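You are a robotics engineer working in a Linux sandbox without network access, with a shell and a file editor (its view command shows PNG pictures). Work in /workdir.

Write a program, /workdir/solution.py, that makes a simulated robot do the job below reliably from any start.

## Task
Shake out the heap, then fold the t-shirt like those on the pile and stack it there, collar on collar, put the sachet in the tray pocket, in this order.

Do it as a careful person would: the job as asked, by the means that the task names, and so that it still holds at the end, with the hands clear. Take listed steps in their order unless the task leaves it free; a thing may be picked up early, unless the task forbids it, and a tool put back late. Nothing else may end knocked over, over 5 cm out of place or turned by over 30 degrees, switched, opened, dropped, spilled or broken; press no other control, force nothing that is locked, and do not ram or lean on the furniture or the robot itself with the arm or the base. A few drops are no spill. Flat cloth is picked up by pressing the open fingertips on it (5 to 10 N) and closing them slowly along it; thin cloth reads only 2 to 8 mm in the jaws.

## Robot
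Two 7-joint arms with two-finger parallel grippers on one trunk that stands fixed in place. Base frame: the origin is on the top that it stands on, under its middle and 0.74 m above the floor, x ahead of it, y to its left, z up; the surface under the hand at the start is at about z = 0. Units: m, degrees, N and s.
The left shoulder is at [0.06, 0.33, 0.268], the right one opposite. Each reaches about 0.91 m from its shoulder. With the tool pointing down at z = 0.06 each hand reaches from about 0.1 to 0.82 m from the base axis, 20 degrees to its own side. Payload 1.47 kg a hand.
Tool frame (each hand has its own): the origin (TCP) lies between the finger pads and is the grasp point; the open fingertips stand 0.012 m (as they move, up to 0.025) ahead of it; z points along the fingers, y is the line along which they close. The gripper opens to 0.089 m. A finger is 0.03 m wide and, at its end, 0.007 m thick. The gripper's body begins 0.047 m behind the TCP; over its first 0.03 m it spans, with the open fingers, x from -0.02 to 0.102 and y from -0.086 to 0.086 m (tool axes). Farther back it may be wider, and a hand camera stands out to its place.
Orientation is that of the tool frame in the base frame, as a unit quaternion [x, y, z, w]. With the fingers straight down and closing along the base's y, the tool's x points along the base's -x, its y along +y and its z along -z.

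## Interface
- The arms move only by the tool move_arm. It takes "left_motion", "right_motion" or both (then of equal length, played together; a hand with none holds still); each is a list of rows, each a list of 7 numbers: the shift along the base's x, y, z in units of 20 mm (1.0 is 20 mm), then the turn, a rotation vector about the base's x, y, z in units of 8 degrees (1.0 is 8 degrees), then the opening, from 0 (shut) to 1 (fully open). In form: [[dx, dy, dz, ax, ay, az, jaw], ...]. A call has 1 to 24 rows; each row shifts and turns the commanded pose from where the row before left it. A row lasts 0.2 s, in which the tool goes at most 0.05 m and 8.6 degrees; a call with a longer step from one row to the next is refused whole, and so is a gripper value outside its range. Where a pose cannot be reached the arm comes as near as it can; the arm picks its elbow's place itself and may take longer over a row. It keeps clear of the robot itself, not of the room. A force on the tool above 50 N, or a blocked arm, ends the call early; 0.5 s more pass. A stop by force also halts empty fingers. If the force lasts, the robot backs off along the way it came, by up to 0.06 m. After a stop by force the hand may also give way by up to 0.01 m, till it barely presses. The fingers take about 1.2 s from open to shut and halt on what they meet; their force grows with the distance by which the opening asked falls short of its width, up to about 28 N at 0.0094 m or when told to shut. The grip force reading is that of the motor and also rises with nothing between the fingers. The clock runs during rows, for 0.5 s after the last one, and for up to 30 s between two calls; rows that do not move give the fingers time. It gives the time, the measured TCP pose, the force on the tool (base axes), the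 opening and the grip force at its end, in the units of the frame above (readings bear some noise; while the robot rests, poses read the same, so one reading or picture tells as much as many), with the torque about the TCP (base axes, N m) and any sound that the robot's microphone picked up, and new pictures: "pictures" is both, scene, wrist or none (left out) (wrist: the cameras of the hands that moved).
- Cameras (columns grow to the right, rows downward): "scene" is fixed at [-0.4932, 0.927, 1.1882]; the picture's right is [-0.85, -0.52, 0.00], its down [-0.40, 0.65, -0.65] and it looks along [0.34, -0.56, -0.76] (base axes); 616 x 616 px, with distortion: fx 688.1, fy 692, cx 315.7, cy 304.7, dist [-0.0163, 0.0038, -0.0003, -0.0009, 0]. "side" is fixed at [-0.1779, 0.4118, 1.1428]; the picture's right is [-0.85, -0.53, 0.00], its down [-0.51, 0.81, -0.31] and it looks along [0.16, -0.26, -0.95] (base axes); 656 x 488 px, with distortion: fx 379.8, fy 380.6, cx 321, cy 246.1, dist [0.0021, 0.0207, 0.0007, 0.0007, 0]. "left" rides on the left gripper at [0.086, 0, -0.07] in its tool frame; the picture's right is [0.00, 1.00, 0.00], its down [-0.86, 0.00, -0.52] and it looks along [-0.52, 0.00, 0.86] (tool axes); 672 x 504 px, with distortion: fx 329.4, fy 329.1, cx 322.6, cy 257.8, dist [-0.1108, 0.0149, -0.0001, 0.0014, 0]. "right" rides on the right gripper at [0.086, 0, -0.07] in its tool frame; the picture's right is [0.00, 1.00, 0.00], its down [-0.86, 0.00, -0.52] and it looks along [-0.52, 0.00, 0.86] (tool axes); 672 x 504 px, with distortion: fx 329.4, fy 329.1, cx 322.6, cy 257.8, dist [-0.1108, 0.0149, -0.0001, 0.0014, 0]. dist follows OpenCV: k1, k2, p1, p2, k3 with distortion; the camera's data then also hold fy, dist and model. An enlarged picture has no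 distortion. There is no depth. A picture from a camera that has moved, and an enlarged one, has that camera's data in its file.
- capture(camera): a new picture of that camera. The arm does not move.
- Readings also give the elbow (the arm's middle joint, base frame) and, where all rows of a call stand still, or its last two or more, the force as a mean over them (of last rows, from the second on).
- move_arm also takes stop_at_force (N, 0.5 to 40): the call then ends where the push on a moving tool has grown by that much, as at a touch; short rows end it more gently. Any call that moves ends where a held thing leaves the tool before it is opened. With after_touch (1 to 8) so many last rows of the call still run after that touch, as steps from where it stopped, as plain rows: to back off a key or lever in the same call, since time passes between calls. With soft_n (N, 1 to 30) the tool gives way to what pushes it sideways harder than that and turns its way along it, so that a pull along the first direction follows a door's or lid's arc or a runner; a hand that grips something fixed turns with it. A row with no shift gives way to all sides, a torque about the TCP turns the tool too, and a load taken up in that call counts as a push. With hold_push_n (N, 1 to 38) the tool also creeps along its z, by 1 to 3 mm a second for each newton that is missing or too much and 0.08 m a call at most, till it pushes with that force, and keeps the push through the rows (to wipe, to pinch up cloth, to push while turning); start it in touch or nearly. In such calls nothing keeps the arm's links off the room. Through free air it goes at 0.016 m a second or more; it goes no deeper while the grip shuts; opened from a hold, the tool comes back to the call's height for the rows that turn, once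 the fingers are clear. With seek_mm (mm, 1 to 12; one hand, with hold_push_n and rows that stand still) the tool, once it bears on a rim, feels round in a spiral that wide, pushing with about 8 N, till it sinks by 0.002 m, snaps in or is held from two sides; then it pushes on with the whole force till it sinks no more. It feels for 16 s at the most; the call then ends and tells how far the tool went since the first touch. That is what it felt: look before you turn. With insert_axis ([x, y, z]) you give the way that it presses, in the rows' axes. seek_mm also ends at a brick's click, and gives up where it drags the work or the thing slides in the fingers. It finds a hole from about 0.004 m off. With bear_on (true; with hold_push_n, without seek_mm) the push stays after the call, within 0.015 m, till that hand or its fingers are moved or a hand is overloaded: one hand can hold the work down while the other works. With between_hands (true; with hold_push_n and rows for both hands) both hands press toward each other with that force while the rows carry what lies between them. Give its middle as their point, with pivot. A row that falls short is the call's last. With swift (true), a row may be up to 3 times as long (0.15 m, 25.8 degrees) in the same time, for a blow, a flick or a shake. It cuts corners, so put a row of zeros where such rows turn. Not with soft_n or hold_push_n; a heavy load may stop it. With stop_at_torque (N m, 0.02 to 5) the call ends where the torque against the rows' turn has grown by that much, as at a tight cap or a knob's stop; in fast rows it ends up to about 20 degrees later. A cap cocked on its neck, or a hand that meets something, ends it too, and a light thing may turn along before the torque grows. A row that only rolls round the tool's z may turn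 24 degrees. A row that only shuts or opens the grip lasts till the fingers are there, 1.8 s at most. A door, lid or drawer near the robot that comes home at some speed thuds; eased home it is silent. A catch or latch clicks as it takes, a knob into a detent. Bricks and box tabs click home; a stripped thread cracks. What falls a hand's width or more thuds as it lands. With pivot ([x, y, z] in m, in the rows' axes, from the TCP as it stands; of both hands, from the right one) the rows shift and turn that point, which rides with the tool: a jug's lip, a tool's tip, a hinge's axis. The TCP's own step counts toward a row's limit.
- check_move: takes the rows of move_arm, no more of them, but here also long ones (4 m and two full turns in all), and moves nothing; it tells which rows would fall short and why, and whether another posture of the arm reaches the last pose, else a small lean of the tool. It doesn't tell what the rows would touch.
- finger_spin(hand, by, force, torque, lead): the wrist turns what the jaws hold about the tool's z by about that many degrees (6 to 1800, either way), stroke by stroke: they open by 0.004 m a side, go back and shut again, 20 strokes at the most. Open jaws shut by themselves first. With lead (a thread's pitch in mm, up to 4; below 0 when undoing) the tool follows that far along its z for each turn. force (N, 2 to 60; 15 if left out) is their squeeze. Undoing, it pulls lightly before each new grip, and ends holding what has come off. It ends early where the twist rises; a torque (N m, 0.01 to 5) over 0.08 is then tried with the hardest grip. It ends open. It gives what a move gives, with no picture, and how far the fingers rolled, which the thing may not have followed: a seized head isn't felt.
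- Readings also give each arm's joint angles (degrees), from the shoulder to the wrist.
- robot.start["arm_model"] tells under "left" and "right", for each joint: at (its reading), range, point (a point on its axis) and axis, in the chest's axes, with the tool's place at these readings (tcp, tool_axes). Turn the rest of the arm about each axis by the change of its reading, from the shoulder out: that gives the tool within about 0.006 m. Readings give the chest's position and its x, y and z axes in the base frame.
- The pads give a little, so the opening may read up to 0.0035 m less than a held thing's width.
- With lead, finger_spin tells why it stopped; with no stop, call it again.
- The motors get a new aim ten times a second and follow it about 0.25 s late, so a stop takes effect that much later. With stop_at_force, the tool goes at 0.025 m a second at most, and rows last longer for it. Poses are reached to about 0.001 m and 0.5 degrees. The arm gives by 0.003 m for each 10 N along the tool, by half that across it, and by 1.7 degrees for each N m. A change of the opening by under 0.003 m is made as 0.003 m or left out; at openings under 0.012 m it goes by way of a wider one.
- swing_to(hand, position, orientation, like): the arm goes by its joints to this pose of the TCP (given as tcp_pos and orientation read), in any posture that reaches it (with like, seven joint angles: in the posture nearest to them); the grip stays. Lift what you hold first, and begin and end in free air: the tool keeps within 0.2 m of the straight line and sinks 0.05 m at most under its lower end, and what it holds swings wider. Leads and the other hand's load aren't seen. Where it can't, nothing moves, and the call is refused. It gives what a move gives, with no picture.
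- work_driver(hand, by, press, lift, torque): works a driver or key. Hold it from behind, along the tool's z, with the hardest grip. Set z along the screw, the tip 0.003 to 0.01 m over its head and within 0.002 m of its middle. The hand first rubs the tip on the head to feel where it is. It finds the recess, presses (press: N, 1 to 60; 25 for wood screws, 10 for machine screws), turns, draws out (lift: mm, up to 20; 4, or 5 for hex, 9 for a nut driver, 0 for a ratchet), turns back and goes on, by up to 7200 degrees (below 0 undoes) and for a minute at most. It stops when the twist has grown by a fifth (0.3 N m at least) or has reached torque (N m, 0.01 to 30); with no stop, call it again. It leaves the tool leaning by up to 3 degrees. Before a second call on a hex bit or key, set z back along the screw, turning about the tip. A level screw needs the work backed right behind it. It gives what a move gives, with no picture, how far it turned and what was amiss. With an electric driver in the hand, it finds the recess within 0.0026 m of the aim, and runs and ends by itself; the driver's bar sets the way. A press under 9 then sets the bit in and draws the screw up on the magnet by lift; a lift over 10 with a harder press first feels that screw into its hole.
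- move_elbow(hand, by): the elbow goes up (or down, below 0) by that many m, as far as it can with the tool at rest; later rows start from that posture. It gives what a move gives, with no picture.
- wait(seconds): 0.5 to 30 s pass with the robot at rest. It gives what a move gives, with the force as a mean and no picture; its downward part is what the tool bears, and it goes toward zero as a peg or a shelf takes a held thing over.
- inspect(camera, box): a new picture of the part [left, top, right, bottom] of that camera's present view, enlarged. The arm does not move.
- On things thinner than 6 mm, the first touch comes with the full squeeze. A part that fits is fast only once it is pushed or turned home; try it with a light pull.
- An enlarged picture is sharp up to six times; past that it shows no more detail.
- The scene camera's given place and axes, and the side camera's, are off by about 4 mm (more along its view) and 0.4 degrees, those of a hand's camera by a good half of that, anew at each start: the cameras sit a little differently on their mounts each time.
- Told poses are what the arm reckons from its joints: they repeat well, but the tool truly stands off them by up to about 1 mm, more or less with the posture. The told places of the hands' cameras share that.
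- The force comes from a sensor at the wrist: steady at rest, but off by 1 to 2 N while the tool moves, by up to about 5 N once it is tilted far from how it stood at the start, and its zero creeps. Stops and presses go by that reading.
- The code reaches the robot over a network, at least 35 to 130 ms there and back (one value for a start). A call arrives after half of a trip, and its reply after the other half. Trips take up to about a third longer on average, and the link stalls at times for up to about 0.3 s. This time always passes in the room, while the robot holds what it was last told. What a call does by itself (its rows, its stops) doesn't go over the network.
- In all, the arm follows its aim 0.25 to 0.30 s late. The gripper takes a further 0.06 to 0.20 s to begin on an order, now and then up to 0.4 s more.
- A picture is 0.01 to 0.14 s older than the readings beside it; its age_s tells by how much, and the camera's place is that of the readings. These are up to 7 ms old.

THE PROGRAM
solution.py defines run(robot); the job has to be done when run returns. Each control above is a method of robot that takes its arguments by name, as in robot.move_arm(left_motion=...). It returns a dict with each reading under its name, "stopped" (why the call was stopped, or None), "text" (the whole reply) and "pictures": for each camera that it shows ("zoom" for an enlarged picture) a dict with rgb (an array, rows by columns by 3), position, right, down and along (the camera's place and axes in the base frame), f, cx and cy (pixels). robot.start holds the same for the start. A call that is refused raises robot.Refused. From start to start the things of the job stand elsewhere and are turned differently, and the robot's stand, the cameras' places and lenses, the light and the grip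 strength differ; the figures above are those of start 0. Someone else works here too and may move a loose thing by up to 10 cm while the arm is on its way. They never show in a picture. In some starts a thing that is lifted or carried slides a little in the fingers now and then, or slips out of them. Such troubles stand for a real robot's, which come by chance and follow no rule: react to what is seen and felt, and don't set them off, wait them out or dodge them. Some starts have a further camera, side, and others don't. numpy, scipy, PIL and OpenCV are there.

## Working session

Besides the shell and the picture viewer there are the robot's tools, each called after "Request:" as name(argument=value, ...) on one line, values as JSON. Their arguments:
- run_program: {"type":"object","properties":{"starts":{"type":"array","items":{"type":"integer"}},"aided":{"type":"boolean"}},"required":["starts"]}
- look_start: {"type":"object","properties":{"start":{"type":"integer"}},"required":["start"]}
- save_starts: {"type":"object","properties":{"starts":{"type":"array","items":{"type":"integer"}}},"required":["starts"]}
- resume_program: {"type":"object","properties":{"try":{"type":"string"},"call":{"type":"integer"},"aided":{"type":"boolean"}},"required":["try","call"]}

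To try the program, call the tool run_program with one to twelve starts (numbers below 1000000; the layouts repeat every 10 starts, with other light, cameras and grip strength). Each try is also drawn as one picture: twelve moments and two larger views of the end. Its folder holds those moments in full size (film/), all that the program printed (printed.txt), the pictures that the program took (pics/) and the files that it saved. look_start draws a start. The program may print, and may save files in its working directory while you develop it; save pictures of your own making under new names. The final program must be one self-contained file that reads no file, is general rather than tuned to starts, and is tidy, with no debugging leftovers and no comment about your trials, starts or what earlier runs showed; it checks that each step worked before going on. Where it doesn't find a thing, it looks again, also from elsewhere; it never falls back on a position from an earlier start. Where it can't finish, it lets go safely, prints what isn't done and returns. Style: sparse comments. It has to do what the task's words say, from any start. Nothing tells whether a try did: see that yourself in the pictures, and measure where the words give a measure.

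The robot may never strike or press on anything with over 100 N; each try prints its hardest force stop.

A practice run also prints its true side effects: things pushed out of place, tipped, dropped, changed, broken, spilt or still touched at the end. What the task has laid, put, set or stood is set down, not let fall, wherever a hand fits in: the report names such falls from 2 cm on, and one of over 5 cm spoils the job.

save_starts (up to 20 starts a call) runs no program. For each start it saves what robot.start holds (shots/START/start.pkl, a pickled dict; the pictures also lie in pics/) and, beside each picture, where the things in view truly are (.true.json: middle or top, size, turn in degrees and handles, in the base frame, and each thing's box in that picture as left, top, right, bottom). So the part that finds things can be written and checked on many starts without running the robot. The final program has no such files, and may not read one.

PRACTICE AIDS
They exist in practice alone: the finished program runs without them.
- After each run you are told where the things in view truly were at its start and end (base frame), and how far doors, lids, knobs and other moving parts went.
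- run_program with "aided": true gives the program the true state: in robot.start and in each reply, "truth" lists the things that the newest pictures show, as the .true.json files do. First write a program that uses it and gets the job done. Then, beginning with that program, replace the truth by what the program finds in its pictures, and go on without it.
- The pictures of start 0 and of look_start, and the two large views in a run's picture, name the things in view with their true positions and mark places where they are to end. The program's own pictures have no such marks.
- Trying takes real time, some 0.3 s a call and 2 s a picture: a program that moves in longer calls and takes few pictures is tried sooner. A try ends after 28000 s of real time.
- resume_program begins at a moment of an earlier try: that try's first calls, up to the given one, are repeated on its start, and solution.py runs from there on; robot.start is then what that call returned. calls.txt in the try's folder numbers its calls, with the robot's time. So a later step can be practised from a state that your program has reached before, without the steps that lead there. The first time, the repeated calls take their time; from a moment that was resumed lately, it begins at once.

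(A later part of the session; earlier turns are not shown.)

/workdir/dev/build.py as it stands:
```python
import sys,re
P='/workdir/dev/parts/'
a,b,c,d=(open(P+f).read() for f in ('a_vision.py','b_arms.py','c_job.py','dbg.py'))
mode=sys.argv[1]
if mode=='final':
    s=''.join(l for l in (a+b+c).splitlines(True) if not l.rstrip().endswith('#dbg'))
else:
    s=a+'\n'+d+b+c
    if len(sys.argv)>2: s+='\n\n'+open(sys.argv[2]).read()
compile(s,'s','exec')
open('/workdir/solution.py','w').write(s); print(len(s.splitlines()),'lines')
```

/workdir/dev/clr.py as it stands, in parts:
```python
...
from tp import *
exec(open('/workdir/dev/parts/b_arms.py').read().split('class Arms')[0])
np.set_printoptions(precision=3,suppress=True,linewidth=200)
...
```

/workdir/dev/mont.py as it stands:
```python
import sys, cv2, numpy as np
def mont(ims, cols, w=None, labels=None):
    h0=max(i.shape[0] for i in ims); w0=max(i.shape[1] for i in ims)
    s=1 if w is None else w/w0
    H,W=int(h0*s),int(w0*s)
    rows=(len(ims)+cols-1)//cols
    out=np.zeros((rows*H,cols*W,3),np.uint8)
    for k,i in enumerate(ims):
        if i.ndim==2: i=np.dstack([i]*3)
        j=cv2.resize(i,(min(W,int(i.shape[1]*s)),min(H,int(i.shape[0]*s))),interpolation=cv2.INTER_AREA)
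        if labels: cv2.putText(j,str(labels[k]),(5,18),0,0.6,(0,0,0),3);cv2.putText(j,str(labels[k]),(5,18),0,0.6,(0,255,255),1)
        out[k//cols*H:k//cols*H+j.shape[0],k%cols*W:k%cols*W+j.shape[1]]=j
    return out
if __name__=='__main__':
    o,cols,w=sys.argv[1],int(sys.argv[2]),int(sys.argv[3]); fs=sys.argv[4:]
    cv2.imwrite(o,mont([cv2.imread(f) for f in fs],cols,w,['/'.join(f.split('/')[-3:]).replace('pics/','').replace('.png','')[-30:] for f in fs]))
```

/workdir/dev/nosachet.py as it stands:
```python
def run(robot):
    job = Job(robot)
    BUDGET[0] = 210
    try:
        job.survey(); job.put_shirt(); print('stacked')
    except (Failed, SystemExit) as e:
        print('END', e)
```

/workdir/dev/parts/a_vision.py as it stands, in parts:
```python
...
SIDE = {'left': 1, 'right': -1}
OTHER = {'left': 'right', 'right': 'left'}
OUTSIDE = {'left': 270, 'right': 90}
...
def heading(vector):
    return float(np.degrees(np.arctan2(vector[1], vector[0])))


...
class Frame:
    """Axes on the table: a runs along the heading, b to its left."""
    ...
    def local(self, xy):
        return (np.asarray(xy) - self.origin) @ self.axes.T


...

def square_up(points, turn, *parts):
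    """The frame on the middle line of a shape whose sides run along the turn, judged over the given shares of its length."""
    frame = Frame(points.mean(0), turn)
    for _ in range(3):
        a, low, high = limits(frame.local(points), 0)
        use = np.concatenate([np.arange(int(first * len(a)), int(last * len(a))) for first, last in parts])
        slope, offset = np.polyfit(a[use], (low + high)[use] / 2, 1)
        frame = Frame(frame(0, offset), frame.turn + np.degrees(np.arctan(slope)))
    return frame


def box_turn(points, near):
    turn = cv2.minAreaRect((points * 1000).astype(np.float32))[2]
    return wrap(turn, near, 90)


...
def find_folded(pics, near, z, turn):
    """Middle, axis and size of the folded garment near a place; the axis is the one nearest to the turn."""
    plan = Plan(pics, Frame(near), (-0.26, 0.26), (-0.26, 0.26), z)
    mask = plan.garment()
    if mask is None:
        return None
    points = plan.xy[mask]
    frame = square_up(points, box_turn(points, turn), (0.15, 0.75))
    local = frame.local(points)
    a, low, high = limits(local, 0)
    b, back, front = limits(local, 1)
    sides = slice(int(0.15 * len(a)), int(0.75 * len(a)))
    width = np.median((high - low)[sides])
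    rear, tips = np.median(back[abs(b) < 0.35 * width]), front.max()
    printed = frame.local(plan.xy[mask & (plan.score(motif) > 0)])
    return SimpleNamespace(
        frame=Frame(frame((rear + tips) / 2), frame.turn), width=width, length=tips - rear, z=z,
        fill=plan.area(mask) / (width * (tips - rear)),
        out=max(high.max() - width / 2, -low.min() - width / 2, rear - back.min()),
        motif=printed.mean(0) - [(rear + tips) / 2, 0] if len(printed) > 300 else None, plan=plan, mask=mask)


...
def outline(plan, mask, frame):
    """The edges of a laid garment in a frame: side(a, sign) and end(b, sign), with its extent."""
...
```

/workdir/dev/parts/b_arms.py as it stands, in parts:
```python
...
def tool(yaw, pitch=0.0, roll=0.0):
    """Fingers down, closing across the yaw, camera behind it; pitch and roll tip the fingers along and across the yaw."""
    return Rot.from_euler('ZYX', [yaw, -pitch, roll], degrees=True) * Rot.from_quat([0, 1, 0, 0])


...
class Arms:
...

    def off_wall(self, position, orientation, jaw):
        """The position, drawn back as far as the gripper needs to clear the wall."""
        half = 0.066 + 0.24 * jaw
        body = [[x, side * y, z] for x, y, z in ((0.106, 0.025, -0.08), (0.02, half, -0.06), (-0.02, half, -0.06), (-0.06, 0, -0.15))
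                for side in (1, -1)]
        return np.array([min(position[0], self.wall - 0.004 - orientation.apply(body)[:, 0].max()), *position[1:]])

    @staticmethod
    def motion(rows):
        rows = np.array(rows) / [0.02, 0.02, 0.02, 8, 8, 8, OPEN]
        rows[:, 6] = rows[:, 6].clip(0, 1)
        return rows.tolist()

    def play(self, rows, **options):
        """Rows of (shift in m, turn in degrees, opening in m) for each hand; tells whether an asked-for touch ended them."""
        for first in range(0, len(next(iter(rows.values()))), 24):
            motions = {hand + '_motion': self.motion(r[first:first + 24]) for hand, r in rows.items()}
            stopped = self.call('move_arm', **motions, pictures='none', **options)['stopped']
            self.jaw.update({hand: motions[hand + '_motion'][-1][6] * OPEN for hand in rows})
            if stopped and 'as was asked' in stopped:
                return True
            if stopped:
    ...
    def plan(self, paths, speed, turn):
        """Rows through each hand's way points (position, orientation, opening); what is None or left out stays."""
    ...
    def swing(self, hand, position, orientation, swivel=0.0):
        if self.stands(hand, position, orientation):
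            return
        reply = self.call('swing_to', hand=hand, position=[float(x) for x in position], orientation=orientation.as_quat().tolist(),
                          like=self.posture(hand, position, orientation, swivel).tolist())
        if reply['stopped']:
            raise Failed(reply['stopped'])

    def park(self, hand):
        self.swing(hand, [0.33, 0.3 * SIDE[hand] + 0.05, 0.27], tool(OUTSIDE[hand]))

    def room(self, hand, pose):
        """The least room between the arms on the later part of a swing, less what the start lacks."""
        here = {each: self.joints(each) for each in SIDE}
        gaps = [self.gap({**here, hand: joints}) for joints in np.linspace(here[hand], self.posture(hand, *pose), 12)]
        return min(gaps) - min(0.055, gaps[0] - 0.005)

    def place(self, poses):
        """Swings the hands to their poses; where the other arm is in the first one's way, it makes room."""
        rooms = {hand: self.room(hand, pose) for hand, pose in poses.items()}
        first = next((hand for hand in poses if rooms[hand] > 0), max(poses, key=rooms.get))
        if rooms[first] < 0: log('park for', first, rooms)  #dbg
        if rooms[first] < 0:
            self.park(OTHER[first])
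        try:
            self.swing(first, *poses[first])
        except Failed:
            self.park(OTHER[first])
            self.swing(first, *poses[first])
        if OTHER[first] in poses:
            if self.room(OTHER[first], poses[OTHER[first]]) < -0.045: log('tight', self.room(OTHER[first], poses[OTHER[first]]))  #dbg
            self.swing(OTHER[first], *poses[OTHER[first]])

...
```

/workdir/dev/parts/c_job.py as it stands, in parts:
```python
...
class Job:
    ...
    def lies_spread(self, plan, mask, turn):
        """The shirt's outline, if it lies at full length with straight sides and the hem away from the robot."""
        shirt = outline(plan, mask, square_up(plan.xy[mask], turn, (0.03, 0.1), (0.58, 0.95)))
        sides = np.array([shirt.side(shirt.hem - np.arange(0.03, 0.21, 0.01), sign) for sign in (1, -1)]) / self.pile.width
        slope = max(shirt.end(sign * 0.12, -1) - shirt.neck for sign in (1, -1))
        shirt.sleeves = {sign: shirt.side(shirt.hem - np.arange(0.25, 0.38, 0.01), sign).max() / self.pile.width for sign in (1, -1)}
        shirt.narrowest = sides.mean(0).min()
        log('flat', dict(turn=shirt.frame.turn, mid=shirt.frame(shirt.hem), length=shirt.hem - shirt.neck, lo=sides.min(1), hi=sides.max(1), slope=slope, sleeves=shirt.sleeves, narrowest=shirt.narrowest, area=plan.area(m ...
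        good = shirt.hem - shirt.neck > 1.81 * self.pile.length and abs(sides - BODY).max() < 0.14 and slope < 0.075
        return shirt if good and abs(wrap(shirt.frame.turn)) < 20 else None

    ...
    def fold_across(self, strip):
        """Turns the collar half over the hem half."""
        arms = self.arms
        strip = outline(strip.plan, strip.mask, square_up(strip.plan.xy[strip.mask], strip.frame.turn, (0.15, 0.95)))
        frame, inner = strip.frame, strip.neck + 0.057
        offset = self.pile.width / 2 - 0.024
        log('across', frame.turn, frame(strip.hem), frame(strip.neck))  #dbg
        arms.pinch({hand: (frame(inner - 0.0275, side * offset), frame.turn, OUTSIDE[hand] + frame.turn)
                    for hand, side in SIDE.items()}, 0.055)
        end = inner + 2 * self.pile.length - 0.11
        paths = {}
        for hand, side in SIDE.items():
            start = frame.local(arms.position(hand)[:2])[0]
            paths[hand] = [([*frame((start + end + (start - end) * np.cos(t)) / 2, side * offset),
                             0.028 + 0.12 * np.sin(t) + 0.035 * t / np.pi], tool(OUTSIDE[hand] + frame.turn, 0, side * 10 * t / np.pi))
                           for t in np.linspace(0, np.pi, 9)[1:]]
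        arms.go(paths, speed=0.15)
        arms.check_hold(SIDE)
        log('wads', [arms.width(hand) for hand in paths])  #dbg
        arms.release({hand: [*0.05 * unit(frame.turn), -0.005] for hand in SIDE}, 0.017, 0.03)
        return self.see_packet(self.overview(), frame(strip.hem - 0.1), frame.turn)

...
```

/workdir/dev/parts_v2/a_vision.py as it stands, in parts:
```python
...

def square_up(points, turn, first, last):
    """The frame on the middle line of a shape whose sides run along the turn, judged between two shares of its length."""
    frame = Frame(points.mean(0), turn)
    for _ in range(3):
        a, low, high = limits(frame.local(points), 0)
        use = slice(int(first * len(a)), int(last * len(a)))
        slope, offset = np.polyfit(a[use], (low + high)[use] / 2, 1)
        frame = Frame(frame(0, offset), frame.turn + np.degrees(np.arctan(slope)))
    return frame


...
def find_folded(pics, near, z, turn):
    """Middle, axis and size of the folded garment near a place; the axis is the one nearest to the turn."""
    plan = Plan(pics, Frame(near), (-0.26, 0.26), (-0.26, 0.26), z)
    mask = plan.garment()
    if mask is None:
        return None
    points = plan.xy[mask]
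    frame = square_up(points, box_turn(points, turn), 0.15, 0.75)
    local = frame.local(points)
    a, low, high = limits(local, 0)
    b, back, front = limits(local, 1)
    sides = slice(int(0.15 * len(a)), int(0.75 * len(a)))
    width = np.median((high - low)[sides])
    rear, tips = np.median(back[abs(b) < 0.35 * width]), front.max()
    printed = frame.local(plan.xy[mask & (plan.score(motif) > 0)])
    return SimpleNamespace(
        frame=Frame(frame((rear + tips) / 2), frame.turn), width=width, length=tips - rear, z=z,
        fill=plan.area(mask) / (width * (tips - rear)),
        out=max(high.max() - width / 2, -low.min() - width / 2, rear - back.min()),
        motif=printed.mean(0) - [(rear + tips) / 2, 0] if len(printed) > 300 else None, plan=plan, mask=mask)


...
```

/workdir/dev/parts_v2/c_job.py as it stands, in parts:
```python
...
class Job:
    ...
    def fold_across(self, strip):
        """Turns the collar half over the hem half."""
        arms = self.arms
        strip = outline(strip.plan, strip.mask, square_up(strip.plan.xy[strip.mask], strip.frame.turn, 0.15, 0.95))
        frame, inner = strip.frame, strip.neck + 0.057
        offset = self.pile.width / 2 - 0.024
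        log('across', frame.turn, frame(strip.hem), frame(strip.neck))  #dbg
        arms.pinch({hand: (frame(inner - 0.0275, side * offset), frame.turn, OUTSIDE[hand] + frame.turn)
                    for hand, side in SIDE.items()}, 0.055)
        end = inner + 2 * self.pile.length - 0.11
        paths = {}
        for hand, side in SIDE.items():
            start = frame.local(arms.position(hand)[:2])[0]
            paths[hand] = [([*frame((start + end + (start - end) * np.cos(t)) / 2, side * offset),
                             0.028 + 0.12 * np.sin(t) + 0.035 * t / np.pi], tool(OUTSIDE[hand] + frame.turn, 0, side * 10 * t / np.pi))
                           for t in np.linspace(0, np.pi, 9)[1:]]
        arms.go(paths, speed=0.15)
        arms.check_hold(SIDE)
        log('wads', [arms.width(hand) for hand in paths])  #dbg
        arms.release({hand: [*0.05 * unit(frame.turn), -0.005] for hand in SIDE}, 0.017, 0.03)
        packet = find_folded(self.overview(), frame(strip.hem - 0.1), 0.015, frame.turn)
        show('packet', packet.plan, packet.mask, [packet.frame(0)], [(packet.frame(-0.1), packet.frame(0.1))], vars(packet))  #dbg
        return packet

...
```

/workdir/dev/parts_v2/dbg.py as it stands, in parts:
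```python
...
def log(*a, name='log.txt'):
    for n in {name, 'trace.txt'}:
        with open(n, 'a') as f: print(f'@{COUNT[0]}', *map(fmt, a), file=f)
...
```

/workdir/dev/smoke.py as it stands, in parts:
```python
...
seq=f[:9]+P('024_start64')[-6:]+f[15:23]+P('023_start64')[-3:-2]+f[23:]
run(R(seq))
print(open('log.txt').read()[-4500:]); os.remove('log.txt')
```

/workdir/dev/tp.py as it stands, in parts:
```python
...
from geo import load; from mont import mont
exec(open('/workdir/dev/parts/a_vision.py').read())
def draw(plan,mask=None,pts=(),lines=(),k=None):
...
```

```bash
cd /workdir && cut -c1-260 /tmp/smoke/log.txt | head -50; rm /tmp/smoke/log.txt; ls runs/020_start64/pics | grep png | tr '\n' ' '
```

```text
@4 wall 0.698
@8 d01 pile {frame: F([0.151 0.581] 4.8), width: 0.179, length: 0.226, z: 0.036, fill: 0.948, out: 0.003, motif: [-0.071  0.002]}
@11 d02 spread [0.029, None]
@13 d03 ends {right: [[ 0.35  -0.258], 100.522, 190.522], left: [[ 0.272 -0.091], 321.048, 231.048]}
@22 span 0.170
@29 d04 spread [0.101, {frame: F([0.297 0.022] -176.0), corners: {1: [-0.005  0.155], -1: [-0.014 -0.159]}, face_up: True, score: 0.777}]
@29 hem grips {left: [[0.313 0.165], 4, 274.000], right: [[ 0.324 -0.113], 4, 94.000]} True
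@38 span 0.264
@48 d05 spread [0.138, {frame: F([0.627 0.027] 0.0), corners: {1: [0.003 0.152], -1: [ 0.003 -0.15 ]}, face_up: False, score: 0.914}]
@48 flat {turn: 2.800, mid: [0.624 0.029], length: 0.429, lo: [0.867 0.855], hi: [0.899 0.893], slope: 0.042, sleeves: {1: 1.371, -1: 0.998}, narrowest: 0.862, area: 0.138}
@48 pull left [0.32  0.215] [0.348 0.359]
@56 d06 pulled 
@56 flat {turn: -5.590, mid: [0.61  0.095], length: 0.427, lo: [0.873 0.851], hi: [0.922 0.906], slope: 0.036, sleeves: {1: 1.399, -1: 1.224}, narrowest: 0.866, area: 0.144}
@56 pull right [ 0.298 -0.058] [ 0.307 -0.142]
@64 d07 spread [0.143, {frame: F([0.587 0.037] 4.0), corners: {1: [0.007 0.151], -1: [-0.001 -0.149]}, face_up: False, score: 0.903}]
@64 flat {turn: 7.949, mid: [0.588 0.042], length: 0.431, lo: [0.844 0.864], hi: [0.941 0.898], slope: 0.043, sleeves: {1: 1.486, -1: 1.200}, narrowest: 0.854, area: 0.143}
@64 pull left [0.267 0.213] [0.35  0.372]
@72 d08 pulled 
@72 flat {turn: -15.277, mid: [ 0.615 -0.013], length: 0.429, lo: [0.664 0.728], hi: [1.105 1.239], slope: 0.032, sleeves: {1: 0.756, -1: 1.349}, narrowest: 0.696, area: 0.137}
@74 d09 spread [0.107, None]
@74 d10 ends {right: [[ 0.615 -0.032], 145.531, 235.531], left: [[ 0.221 -0.058], 42.739, 132.739]}
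@74 park for right {right: -0.001, left: -0.058}
@84 span 0.374
@91 d11 spread [0.074, None]
@91 d12 ends {right: [[0.213 0.069], 322.964, 232.964], left: [[0.623 0.083], 213.269, 123.269]}
@91 park for left {right: -0.031, left: -0.004}
@101 span 0.382
@108 d13 spread [0.038, None]
@108 park for left {left: -0.100}
@111 drag out left [0.47  0.101]
@122 FAILED the t-shirt is not in sight
000_left.png 000_right.png 000_scene.png 000_side.png 004_left.png 005_right.png 007_left.png 010_left.png 012_left.png 013_right.png 016_right.png 036_left.png 037_right.png 064_left.png 065_right.png 088_left.png 089_right.png 111_left.png 112_right.png 133_left.png 134_right.png 147_left.png 148_right.png 161_left.png 162_right.png 175_left.png 176_right.png 188_left.png 190_left.png 193_left.png 195_right.png 200_right.png 202_right.png 213_left.png 217_left.png 221_left.png 224_left.png 230_left.png 237_left.png 
```

```bash
cd /workdir && python - <<'E'
p='dev/parts/a_vision.py'; s=open(p).read()
s=s.replace('''def square_up(points, turn, *parts):
    """The frame on the middle line of a shape whose sides run along the turn, judged over the given shares of its length."""''','''def square_up(points, turn, first, last):
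    """The frame on the middle line of a shape whose sides run along the turn, judged between two shares of its length."""''')
s=s.replace("        use = np.concatenate([np.arange(int(first * len(a)), int(last * len(a))) for first, last in parts])\n","        use = slice(int(first * len(a)), int(last * len(a)))\n")
s=s.replace("box_turn(points, turn), (0.15, 0.75))","box_turn(points, turn), 0.15, 0.75)")
s=s.replace('''def box_turn(''','''def collar(local, sign):
    """The middle between the two points of a collar that lies at that end (1 or -1) of the axis."""
    halves = [local[(0.015 < side * local[:, 1]) & (side * local[:, 1] < 0.075)] for side in (1, -1)]
    return np.mean([half[sign * half[:, 0] > (sign * half[:, 0]).max() - 0.003].mean(0) for half in halves], axis=0)


def box_turn(''')
open(p,'w').write(s)
p='dev/parts/c_job.py'; s=open(p).read()
s=s.replace("strip.frame.turn, (0.15, 0.95)))","strip.frame.turn, 0.15, 0.95))")
s=s.replace("""        shirt = outline(plan, mask, square_up(plan.xy[mask], turn, (0.03, 0.1), (0.58, 0.95)))
""","""        body = outline(plan, mask, square_up(plan.xy[mask], turn, 0.58, 0.95))
        waist, neck = body.frame(body.hem - 0.05), body.frame(*collar(body.points, -1))
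        log('collar', collar(body.points, -1))  #dbg
        shirt = outline(plan, mask, Frame((waist + neck) / 2, heading(waist - neck)))
""")
open(p,'w').write(s)
E
python dev/build.py dev dev/nosachet.py; sed -i "s/^seq=.*/N=lambda *n:[x for k in n for x in f if f'\/{k:03d}_' in x]\nseq=N(4,5,7,10,12,13,16,36,37)+P('024_start64')[-6:]+N(133,134,147,148,161,162,175,176)+P('023_start64')[-3:-2]+N(188,190,193)/" dev/smoke.py; sed -i "s/^seq=N(4,5,7,10,12,13,16,36,37)+P('024_start64')\[-6:\]/seq=N(4,5,7,10,12,13,16,36,37)+P('024_start64')[-6:-2]/" dev/smoke.py; sed -i "s/^run(R(seq))/Job.ready0=Job.ready; Job.ready=lambda s,a,b: COUNT[0]>60\nrun(R(seq))/" dev/smoke.py;  python dev/smoke.py 2>&1 | cut -c1-220 | tail -22
```

```text
1160 lines
@56 d06 pulled 
@56 collar [-0.212 -0.005]
@56 flat {turn: -5.241, mid: [0.61  0.096], length: 0.427, lo: [0.873 0.852], hi: [0.928 0.901], slope: 0.036, sleeves: {1: 1.411, -1: 1.215}, narrowest: 0.866, area: 0.144}
@56 pull right [ 0.299 -0.058] [ 0.307 -0.141]
@64 d07 spread [0.137, {frame: F([0.617 0.037] 4.0), corners: {1: [0.006 0.155], -1: [ 0.004 -0.157]}, face_up: False, score: 0.882}]
@64 collar [-0.216  0.005]
@64 flat {turn: 3.150, mid: [0.616 0.034], length: 0.426, lo: [0.887 0.895], hi: [0.898 0.906], slope: 0.037, sleeves: {1: 1.122, -1: 1.085}, narrowest: 0.894, area: 0.137}
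@64 side -1 {right: [0.211, 0.128], left: [-0.066, 0.156]}
@69 wads [0.004, 0.004]
@72 park for left {left: -0.006, right: -0.084}
@77 d08 side [-0.012 -0.005 -0.005 -0.005 -0.004 -0.003 -0.003 -0.   ]
@77 side 1 {left: [0.214, 0.127], right: [-0.085, 0.158]}
@82 wads [0.004, 0.004]
@85 park for right {left: -0.086, right: -0.005}
@90 d09 side [-0.023 -0.02  -0.017 -0.015 -0.015 -0.015 -0.016 -0.015]
@90 across 2.659 [0.622 0.025] [0.194 0.005]
@95 wads [0.004, 0.004]
@102 d10 packet {frame: F([0.566 0.025] -1.6), width: 0.173, length: 0.226, z: 0.015, fill: 0.934, out: 0.004, motif: [-0.064  0.006]}
@110 d11 packet {frame: F([0.445 0.597] 6.2), width: 0.180, length: 0.225, z: 0.015, fill: 0.931, out: 0.001, motif: [-0.066  0.012]}
@120 d12 pile {frame: F([0.155 0.589] 6.8), width: 0.181, length: 0.219, z: 0.066, fill: 0.951, out: 0.005, motif: [-0.072  0.005]}
@120 stacked [[0.005 0.008], 2.030, 0.078]
```

```bash
cd /workdir && python - <<'E'
p='dev/parts/b_arms.py'; s=open(p).read()
s=s.replace('''    def park(self, hand):
        self.swing(hand, [0.33, 0.3 * SIDE[hand] + 0.05, 0.27], tool(OUTSIDE[hand]))
''','''    @staticmethod
    def aside(hand):
        return [0.33, 0.3 * SIDE[hand] + 0.05, 0.27], tool(OUTSIDE[hand])

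    def park(self, hand):
        self.swing(hand, *self.aside(hand))
''')
s=s.replace('''        """The least room between the arms on the later part of a swing, less what the start lacks."""''','''        """By how much a swing keeps farther from the other arm than a safe gap, or than the gap it starts with."""''')
s=s.replace('''        if rooms[first] < 0: log('park for', first, rooms)  #dbg
        if rooms[first] < 0:
            self.park(OTHER[first])
''','''        if rooms[first] < min(-0.008, self.room(OTHER[first], self.aside(OTHER[first]))):
            log('park for', first, rooms)  #dbg
            self.park(OTHER[first])
''')
open(p,'w').write(s)
E
python dev/build.py dev dev/nosachet.py; python dev/smoke.py 2>&1 | cut -c1-120 | grep -c "park for\|Trace"
```

```text
1164 lines
0
```

Request:
run_program(starts=[70,71,72,73,74,75,76,77,78,79], aided=true)

```text
start 70: the program ran to its end; ended at 345 s after 171 calls; force stops 0; side effects: none; picture: runs/025_start70/film.png
truly, at the start (base frame, m): blue t-shirt middle [0.323, -0.261, 0.028], its own corners (two of the hem, then the upper outer ends) [[0.26, -0.244, 0.002], [0.29, -0.331, 0.002], [0.32, -0.357, 0.001], [0.278, -0.179, 0.001]], the middle of its top edge [0.423, -0.28, 0.002], 20% lying open; sachet middle [0.075, -0.155, 0.011], turned -110.0 degrees; tray pocket top [0.001, 0.541, 0.008], turned 92.0 degrees
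truly, at the end (base frame, m): blue t-shirt middle [0.158, 0.543, 0.062], its own corners (two of the hem, then the upper outer ends) [[0.248, 0.575, 0.062], [0.247, 0.519, 0.065], [0.185, 0.599, 0.067], [0.207, 0.54, 0.055]], the middle of its top edge [0.266, 0.539, 0.051], 26% lying open; sachet middle [0.075, -0.155, 0.011], turned -110.0 degrees; tray pocket top [0.001, 0.541, 0.008], turned 92.0 degrees; folded t-shirt middle [0.167, 0.544, 0.039], turned -87.0 degrees; folded t-shirt middle [0.177, 0.547, 0.018], turned -89.0 degrees; linen tray middle [0.126, 0.545, 0.013], turned -88.0 degrees
stacked

start 71: the program ran to its end; ended at 488 s after 211 calls; force stops 0; side effects: cookout tee is still touched; picture: runs/025_start71/film.png
truly, at the start (base frame, m): blue t-shirt middle [0.324, -0.181, 0.028], its own corners (two of the hem, then the upper outer ends) [[0.259, -0.176, 0.002], [0.305, -0.256, 0.002], [0.34, -0.276, 0.001], [0.265, -0.109, 0.001]], the middle of its top edge [0.426, -0.181, 0.002], 21% lying open; sachet middle [0.081, -0.141, 0.011], turned -115.0 degrees; tray pocket top [-0.014, 0.533, 0.008], turned 95.0 degrees; lid board middle [0.519, 0.135, 0.746], turned -90.0 degrees; crank wheel middle [0.434, 0.2, 0.775], turned -90.0 degrees
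truly, at the end (base frame, m): blue t-shirt middle [0.258, 0.018, 0.283], its own corners (two of the hem, then the upper outer ends) [[0.26, 0.188, 0.495], [0.261, -0.127, 0.481], [0.303, -0.132, 0.154], [0.222, 0.181, 0.136]], the middle of its top edge [0.25, 0.0, 0.085], 11% lying open; sachet middle [0.081, -0.141, 0.011], turned -115.0 degrees; tray pocket top [-0.014, 0.533, 0.008], turned 95.0 degrees; crank wheel middle [0.434, 0.2, 0.775], turned -90.0 degrees; lid board middle [0.519, 0.135, 0.746], turned -90.0 degrees
Folding again: the folded t-shirt is not neat
END call budget

start 72: the program ran to its end; ended at 270 s after 136 calls; force stops 0; side effects: none; picture: runs/025_start72/film.png
truly, at the start (base frame, m): blue t-shirt middle [0.322, -0.241, 0.028], its own corners (two of the hem, then the upper outer ends) [[0.263, -0.212, 0.002], [0.276, -0.303, 0.002], [0.301, -0.335, 0.001], [0.293, -0.152, 0.001]], the middle of its top edge [0.417, -0.279, 0.002], 20% lying open; sachet middle [0.063, -0.142, 0.011], turned -123.0 degrees; tray pocket top [0.008, 0.574, 0.008], turned 88.0 degrees; crank wheel middle [0.434, 0.2, 0.775], turned -90.0 degrees; lid board middle [0.519, 0.135, 0.746], turned -90.0 degrees
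truly, at the end (base frame, m): blue t-shirt middle [0.166, 0.563, 0.063], its own corners (two of the hem, then the upper outer ends) [[0.26, 0.587, 0.06], [0.246, 0.53, 0.054], [0.213, 0.572, 0.054], [0.136, 0.601, 0.055]], the middle of its top edge [0.279, 0.559, 0.041], 27% lying open; sachet middle [0.063, -0.142, 0.011], turned -123.0 degrees; tray pocket top [0.008, 0.574, 0.008], turned 88.0 degrees; folded t-shirt middle [0.147, 0.566, 0.039], turned -93.0 degrees; folded t-shirt middle [0.173, 0.565, 0.018], turned -93.0 degrees; linen tray middle [0.132, 0.569, 0.013], turned -92.0 degrees
stacked

start 73: the program ran to its end; ended at 427 s after 211 calls; force stops 0; side effects: none; picture: runs/025_start73/film.png
truly, at the start (base frame, m): blue t-shirt middle [0.326, -0.269, 0.028], its own corners (two of the hem, then the upper outer ends) [[0.264, -0.249, 0.002], [0.289, -0.337, 0.002], [0.318, -0.366, 0.001], [0.286, -0.185, 0.001]], the middle of its top edge [0.425, -0.294, 0.002], 20% lying open; sachet middle [0.097, -0.112, 0.011], turned -103.0 degrees; tray pocket top [-0.013, 0.545, 0.008], turned 100.0 degrees
truly, at the end (base frame, m): blue t-shirt middle [0.387, -0.071, 0.004], its own corners (two of the hem, then the upper outer ends) [[0.566, 0.129, 0.008], [0.627, -0.14, 0.008], [0.294, -0.282, 0.018], [0.251, 0.136, 0.001]], the middle of its top edge [0.197, -0.117, 0.002], 93% lying open; sachet middle [0.097, -0.112, 0.011], turned -103.0 degrees; tray pocket top [-0.013, 0.545, 0.008], turned 100.0 degrees
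Shaking out again: stopped in row 4 (left hand): the held thing left the tool; the commanded pose is now the measured one
END call budget

start 74: the program ran to its end; ended at 236 s after 106 calls; force stops 0; side effects: none; picture: runs/025_start74/film.png
truly, at the start (base frame, m): blue t-shirt middle [0.336, -0.162, 0.028], its own corners (two of the hem, then the upper outer ends) [[0.272, -0.146, 0.002], [0.304, -0.233, 0.002], [0.335, -0.259, 0.001], [0.289, -0.081, 0.001]], the middle of its top edge [0.436, -0.179, 0.002], 20% lying open; sachet middle [0.11, -0.163, 0.011], turned -64.0 degrees; tray pocket top [-0.014, 0.571, 0.008], turned 93.0 degrees
truly, at the end (base frame, m): blue t-shirt middle [0.151, 0.576, 0.064], its own corners (two of the hem, then the upper outer ends) [[0.249, 0.599, 0.066], [0.231, 0.556, 0.064], [0.171, 0.607, 0.068], [0.11, 0.602, 0.065]], the middle of its top edge [0.261, 0.58, 0.056], 26% lying open; sachet middle [0.11, -0.163, 0.011], turned -64.0 degrees; tray pocket top [-0.014, 0.571, 0.008], turned 93.0 degrees; folded t-shirt middle [0.149, 0.577, 0.039], turned -87.0 degrees; folded t-shirt middle [0.161, 0.581, 0.018], turned -88.0 degrees; linen tray middle [0.111, 0.577, 0.013], turned -87.0 degrees
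stacked

start 75: the program ran to its end; ended at 241 s after 143 calls; force stops 0; side effects: none; picture: runs/025_start75/film.png
truly, at the start (base frame, m): blue t-shirt middle [0.339, -0.179, 0.028], its own corners (two of the hem, then the upper outer ends) [[0.278, -0.157, 0.002], [0.3, -0.246, 0.002], [0.329, -0.275, 0.001], [0.301, -0.094, 0.001]], the middle of its top edge [0.437, -0.206, 0.002], 20% lying open; sachet middle [0.072, -0.156, 0.011], turned -75.0 degrees; tray pocket top [0.022, 0.523, 0.008], turned 106.0 degrees
truly, at the end (base frame, m): blue t-shirt middle [0.46, 0.651, 0.013], its own corners (two of the hem, then the upper outer ends) [[0.535, 0.714, 0.016], [0.552, 0.637, 0.012], [0.486, 0.704, 0.025], [0.428, 0.688, 0.01]], the middle of its top edge [0.573, 0.684, 0.003], 29% lying open; sachet middle [0.072, -0.156, 0.011], turned -75.0 degrees; tray pocket top [0.022, 0.523, 0.008], turned 106.0 degrees; lid board middle [0.519, 0.135, 0.746], turned -90.0 degrees
Folding again: the folded t-shirt is not neat
Shaking out again: the t-shirt is not in sight
Shaking out again: the t-shirt is not in sight
Shaking out again: the t-shirt is not in sight
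Shaking out again: the t-shirt is not in sight
Shaking out again: the t-shirt is not in sight
Shaking out again: the t-shirt is not in sight
Shaking out again: the t-shirt is not in sight
Shaking out again: the t-shirt is not in sight
END the t-shirt could not be spread flat

start 76: the program ran to its end; ended at 264 s after 121 calls; force stops 0; side effects: none; picture: runs/025_start76/film.png
truly, at the start (base frame, m): blue t-shirt middle [0.345, -0.198, 0.028], its own corners (two of the hem, then the upper outer ends) [[0.281, -0.183, 0.002], [0.314, -0.269, 0.002], [0.345, -0.295, 0.001], [0.297, -0.118, 0.001]], the middle of its top edge [0.446, -0.214, 0.002], 20% lying open; sachet middle [0.092, -0.159, 0.011], turned -86.0 degrees; tray pocket top [0.019, 0.575, 0.008], turned 88.0 degrees
truly, at the end (base frame, m): blue t-shirt middle [0.171, 0.57, 0.062], its own corners (two of the hem, then the upper outer ends) [[0.261, 0.593, 0.062], [0.257, 0.531, 0.058], [0.206, 0.565, 0.054], [0.151, 0.585, 0.06]], the middle of its top edge [0.287, 0.575, 0.051], 27% lying open; sachet middle [0.092, -0.159, 0.011], turned -86.0 degrees; tray pocket top [0.019, 0.575, 0.008], turned 88.0 degrees; folded t-shirt middle [0.184, 0.568, 0.039], turned -91.0 degrees; folded t-shirt middle [0.193, 0.568, 0.018], turned -92.0 degrees; linen tray middle [0.144, 0.571, 0.013], turned -92.0 degrees
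stacked

start 77: the program ran to its end; ended at 452 s after 211 calls; force stops 0; side effects: cookout tee is still touched; picture: runs/025_start77/film.png
truly, at the start (base frame, m): blue t-shirt middle [0.342, -0.175, 0.028], its own corners (two of the hem, then the upper outer ends) [[0.281, -0.15, 0.002], [0.3, -0.24, 0.002], [0.327, -0.27, 0.001], [0.307, -0.088, 0.001]], the middle of its top edge [0.438, -0.206, 0.002], 21% lying open; sachet middle [0.076, -0.141, 0.011], turned -95.0 degrees; tray pocket top [-0.006, 0.576, 0.008], turned 88.0 degrees
truly, at the end (base frame, m): blue t-shirt middle [0.272, 0.038, 0.317], its own corners (two of the hem, then the upper outer ends) [[0.34, 0.017, 0.294], [0.254, -0.112, 0.475], [0.255, 0.17, 0.476], [0.277, 0.023, 0.052]], the middle of its top edge [0.25, 0.191, 0.246], 13% lying open; sachet middle [0.076, -0.141, 0.011], turned -95.0 degrees; tray pocket top [-0.006, 0.576, 0.008], turned 88.0 degrees
Folding again: a side fold is not straight
Shaking out again: a hand fell short of its place
Letting go where the hands are: a hand fell short of its place
END call budget

start 78: the program ran to its end; ended at 253 s after 122 calls; force stops 0; side effects: none; picture: runs/025_start78/film.png
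truly, at the start (base frame, m): blue t-shirt middle [0.353, -0.16, 0.028], its own corners (two of the hem, then the upper outer ends) [[0.288, -0.159, 0.002], [0.338, -0.236, 0.002], [0.374, -0.255, 0.001], [0.29, -0.092, 0.001]], the middle of its top edge [0.455, -0.155, 0.002], 20% lying open; sachet middle [0.163, -0.142, 0.011], turned -110.0 degrees; tray pocket top [0.025, 0.549, 0.008], turned 88.0 degrees; crank wheel middle [0.484, 0.2, 0.775], turned -90.0 degrees
truly, at the end (base frame, m): blue t-shirt middle [0.192, 0.544, 0.062], its own corners (two of the hem, then the upper outer ends) [[0.282, 0.575, 0.063], [0.285, 0.503, 0.058], [0.222, 0.587, 0.072], [0.214, 0.603, 0.059]], the middle of its top edge [0.3, 0.53, 0.046], 27% lying open; sachet middle [0.163, -0.142, 0.011], turned -110.0 degrees; tray pocket top [0.025, 0.549, 0.008], turned 88.0 degrees; folded t-shirt middle [0.174, 0.541, 0.039], turned -91.0 degrees; folded t-shirt middle [0.195, 0.541, 0.018], turned -93.0 degrees; linen tray middle [0.15, 0.545, 0.013], turned -92.0 degrees
stacked

start 79: the program ran to its end; ended at 471 s after 212 calls; force stops 0; side effects: none; picture: runs/025_start79/film.png
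truly, at the start (base frame, m): blue t-shirt middle [0.36, -0.195, 0.028], its own corners (two of the hem, then the upper outer ends) [[0.295, -0.198, 0.002], [0.35, -0.272, 0.002], [0.388, -0.288, 0.001], [0.292, -0.131, 0.001]], the middle of its top edge [0.461, -0.182, 0.002], 20% lying open; sachet middle [0.069, -0.125, 0.011], turned -103.0 degrees; tray pocket top [-0.011, 0.545, 0.008], turned 99.0 degrees
truly, at the end (base frame, m): blue t-shirt middle [0.505, 0.03, 0.009], its own corners (two of the hem, then the upper outer ends) [[0.526, 0.263, 0.004], [0.44, 0.081, 0.006], [0.559, -0.233, 0.019], [0.399, 0.191, 0.007]], the middle of its top edge [0.379, -0.064, 0.005], 54% lying open; sachet middle [0.069, -0.125, 0.011], turned -103.0 degrees; tray pocket top [-0.011, 0.545, 0.008], turned 99.0 degrees; crank wheel middle [0.434, 0.2, 0.775], turned -90.0 degrees; lid board middle [0.519, 0.135, 0.746], turned -90.0 degrees
Folding again: the folded t-shirt is not neat
END call budget
```

```bash
cd /workdir; cat > dev/seq.py <<'E'
import cv2,glob,sys,re
import numpy as np
sys.path.insert(0,'/workdir/dev')
from mont import mont
pat,cols,w=sys.argv[1],int(sys.argv[2]),int(sys.argv[3])
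def pad(f):
    im=cv2.imread(f); s=min(1,560/im.shape[0],600/im.shape[1]); im=cv2.resize(im,None,fx=s,fy=s); c=np.zeros((560,600,3),np.uint8); c[:im.shape[0],:im.shape[1]]=im[:560,:600]; return c
ims=[];lab=[]
for p in sys.argv[4:]:
  for d in sorted(glob.glob('/workdir/runs/'+p)):
    for f in sorted(glob.glob(d+'/d*.jpg')):
        if re.search(pat,f.split('/')[-1]): ims.append(pad(f)); lab.append(d.split('start')[1]+f.split('/')[-1][:-4])
cv2.imwrite('/workdir/view/a.jpg',mont(ims,cols,w,lab)); print(len(ims))
E
python - <<'E'
import cv2,glob,sys
sys.path.insert(0,'dev')
from mont import mont
ims=[];lab=[]
for k in (70,72,74,76,78):
    d=f'runs/025_start{k}'
    for f in sorted(glob.glob(d+'/d*_packet.jpg'))[-2:]+sorted(glob.glob(d+'/d*_pile.jpg'))[-1:]+[d+'/d99_oblique.jpg']: ims.append(cv2.imread(f)); lab.append(str(k)+f.split('/')[-1][:-4])
ims=[ims[4*i+j] for j in range(4) for i in range(5)]; lab=[lab[4*i+j] for j in range(4) for i in range(5)]
cv2.imwrite('view/a.jpg',mont(ims,5,340,lab))
E
for k in 70 72 74 76 78; do grep "stacked\|packet" runs/025_start$k/log.txt | cut -c1-170; grep TRUTH runs/025_start$k/trace.txt | tail -1 | cut -c1-200; done
```

```text
@151 d15 packet {frame: F([ 0.528 -0.008] -6.1), width: 0.185, length: 0.220, z: 0.015, fill: 0.943, out: 0.001, motif: [-0.067  0.003]}
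@159 d16 packet {frame: F([0.465 0.558] 4.9), width: 0.188, length: 0.226, z: 0.015, fill: 0.954, out: 0.002, motif: [-0.065  0.002]}
@169 stacked [[ 0.003 -0.001], -0.745, 0.080]
@171    TRUTH {centre: [0.158, 0.543, 0.062], corners: [[0.055, 0.623, 0.061], [0.064, 0.451, 0.055], [0.266, 0.456, 0.071], [0.259, 0.633, 0.070]], top_z: 0.081, own_corners: [[0.248, 0.575, 0.062], 
@116 d12 packet {frame: F([0.521 0.061] 3.4), width: 0.188, length: 0.226, z: 0.015, fill: 0.922, out: 0.004, motif: [-0.076  0.   ]}
@124 d13 packet {frame: F([0.467 0.561] 1.1), width: 0.194, length: 0.233, z: 0.015, fill: 0.936, out: 0.002, motif: [-0.069  0.   ]}
@134 stacked [[-0.004 -0.003], -1.405, 0.080]
@136    TRUTH {centre: [0.166, 0.563, 0.063], corners: [[0.074, 0.477, 0.066], [0.265, 0.471, 0.063], [0.273, 0.645, 0.046], [0.076, 0.654, 0.063]], top_z: 0.086, own_corners: [[0.260, 0.587, 0.060], 
@86 d08 packet {frame: F([0.523 0.026] 3.3), width: 0.182, length: 0.211, z: 0.015, fill: 0.931, out: 0.002, motif: [-0.075  0.004]}
@94 d09 packet {frame: F([0.446 0.597] 5.1), width: 0.195, length: 0.207, z: 0.015, fill: 0.952, out: 0.003, motif: [-0.065  0.003]}
@104 stacked [[0.007 0.001], -0.018, 0.082]
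@106    TRUTH {centre: [0.151, 0.576, 0.064], corners: [[0.056, 0.660, 0.071], [0.067, 0.479, 0.061], [0.265, 0.498, 0.056], [0.264, 0.660, 0.053]], top_z: 0.095, own_corners: [[0.249, 0.599, 0.066], 
@101 d10 packet {frame: F([0.53  0.004] -3.1), width: 0.188, length: 0.226, z: 0.015, fill: 0.932, out: 0.002, motif: [-0.074 -0.001]}
@109 d11 packet {frame: F([0.489 0.57 ] 1.2), width: 0.191, length: 0.221, z: 0.015, fill: 0.949, out: 0.003, motif: [-0.069  0.003]}
@119 stacked [[0.001 0.001], 3.319, 0.082]
@121    TRUTH {centre: [0.171, 0.570, 0.062], corners: [[0.070, 0.655, 0.068], [0.081, 0.477, 0.054], [0.273, 0.477, 0.056], [0.273, 0.658, 0.051]], top_z: 0.087, own_corners: [[0.261, 0.593, 0.062], 
@102 d10 packet {frame: F([ 0.545 -0.005] -4.0), width: 0.182, length: 0.218, z: 0.015, fill: 0.942, out: 0.005, motif: [-0.067 -0.   ]}
@110 d11 packet {frame: F([0.495 0.539] -0.1), width: 0.188, length: 0.222, z: 0.015, fill: 0.954, out: 0.002, motif: [-0.067  0.   ]}
@120 stacked [[ 0.001 -0.   ], -0.188, 0.076]
@122    TRUTH {centre: [0.192, 0.544, 0.062], corners: [[0.097, 0.633, 0.063], [0.098, 0.456, 0.065], [0.291, 0.446, 0.056], [0.292, 0.638, 0.047]], top_z: 0.086, own_corners: [[0.282, 0.575, 0.063], 
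```

View /workdir/view/a.jpg

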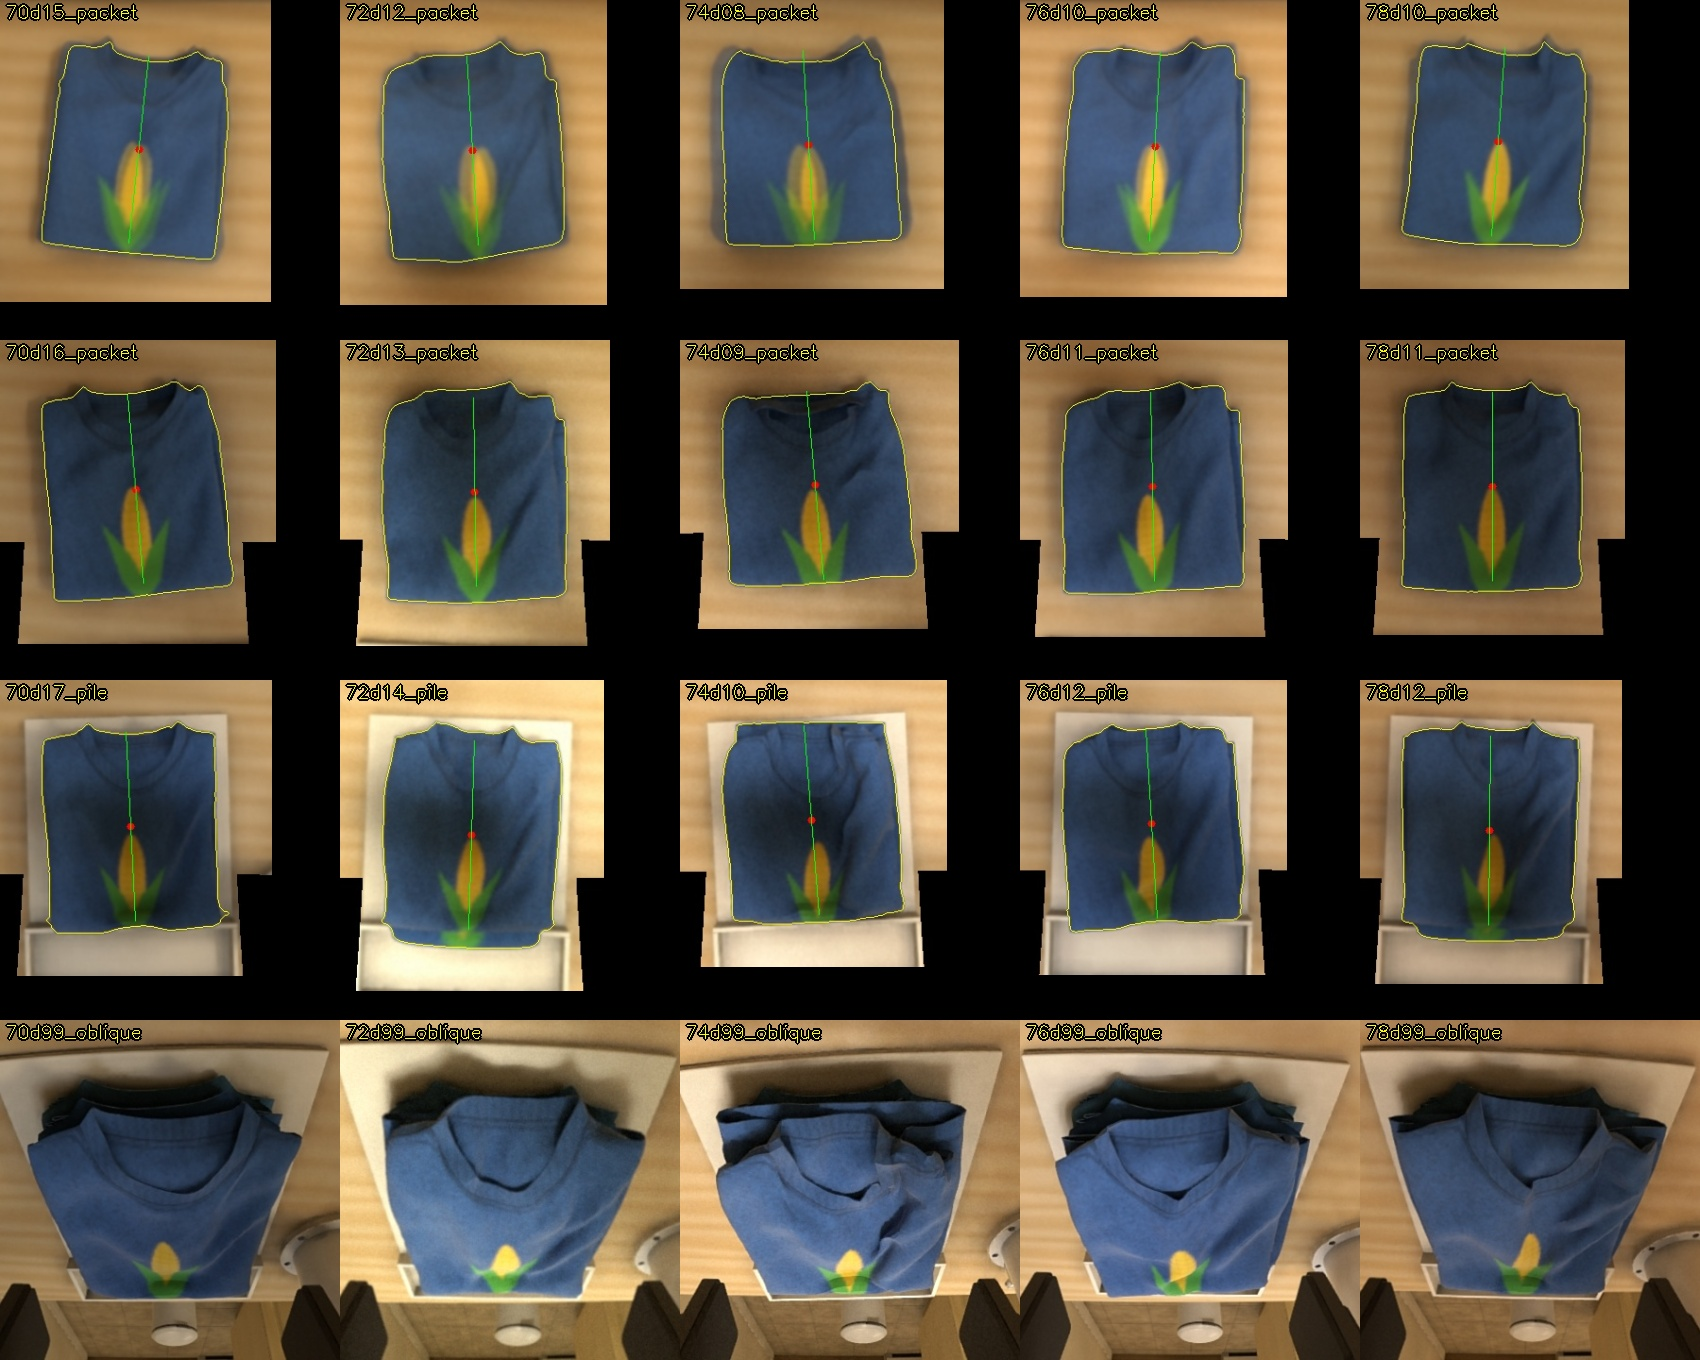

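```bash
cd /workdir && python dev/seq.py 'spread|side|packet|pulled' 13 152 025_start7[13579]; for k in 71 75 77 79; do echo == $k; grep "side \[\|packet\|FAILED\|wads\|across" runs/025_start$k/log.txt | cut -c1-150 | head -9; done
```

```text
68
== 71
@53 wads [0.005, 0.005]
@61 d06 side [-0.005 -0.001  0.001  0.002  0.001  0.    -0.002 -0.003]
@66 wads [0.004, 0.004]
@73 d07 side [-0.003 -0.002 -0.001 -0.001 -0.001 -0.004 -0.004 -0.004]
@73 across 2.717 [0.609 0.025] [0.175 0.004]
@78 wads [0.005, 0.005]
@85 d08 packet {frame: F([0.532 0.021] 4.6), width: 0.195, length: 0.223, z: 0.015, fill: 0.941, out: 0.002, motif: [-0.069  0.006]}
@93 d09 packet {frame: F([0.45  0.577] 7.7), width: 0.202, length: 0.228, z: 0.015, fill: 0.950, out: 0.003, motif: [-0.067  0.009]}
@93 FAILED the folded t-shirt is not neat
== 75
@69 wads [0.004, 0.003]
@76 d08 side [-0.003 -0.002 -0.001 -0.001 -0.003 -0.002 -0.002 -0.   ]
@81 wads [0.005, 0.004]
@88 d09 side [-0.001 -0.001  0.001 -0.002 -0.002 -0.002 -0.002 -0.001]
@88 across -2.981 [ 0.607 -0.006] [0.172 0.017]
@93 wads [0.004, 0.005]
@100 d10 packet {frame: F([0.526 0.   ] -2.3), width: 0.190, length: 0.219, z: 0.015, fill: 0.960, out: 0.002, motif: [-0.069  0.   ]}
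@109 d11 packet {frame: F([0.475 0.656] 17.9), width: 0.199, length: 0.224, z: 0.015, fill: 0.932, out: 0.002, motif: [-0.071  0.003]}
@109 FAILED the folded t-shirt is not neat
== 77
@120 wads [0.004, 0.004]
@128 d13 side [ 0.007  0.007  0.003 -0.004 -0.011 -0.008 -0.006 -0.009]
@133 wads [0.004, 0.004]
@140 d14 side [-0.003 -0.004 -0.006 -0.011 -0.016 -0.021 -0.024 -0.028]
@140 FAILED a side fold is not straight
@181 FAILED a hand fell short of its place
== 79
@53 wads [0.004, 0.003]
@61 d06 side [-0.001  0.     0.002  0.003  0.003  0.002  0.003  0.003]
@66 wads [0.004, 0.004]
@74 d07 side [-0.001  0.002  0.003  0.004  0.002  0.    -0.    -0.   ]
@74 across 2.365 [0.615 0.029] [0.178 0.011]
@79 wads [0.004, 0.004]
@87 d08 packet {frame: F([0.53  0.028] 2.8), width: 0.203, length: 0.217, z: 0.015, fill: 0.936, out: 0.003, motif: [-0.072  0.   ]}
@87 FAILED the folded t-shirt is not neat
```

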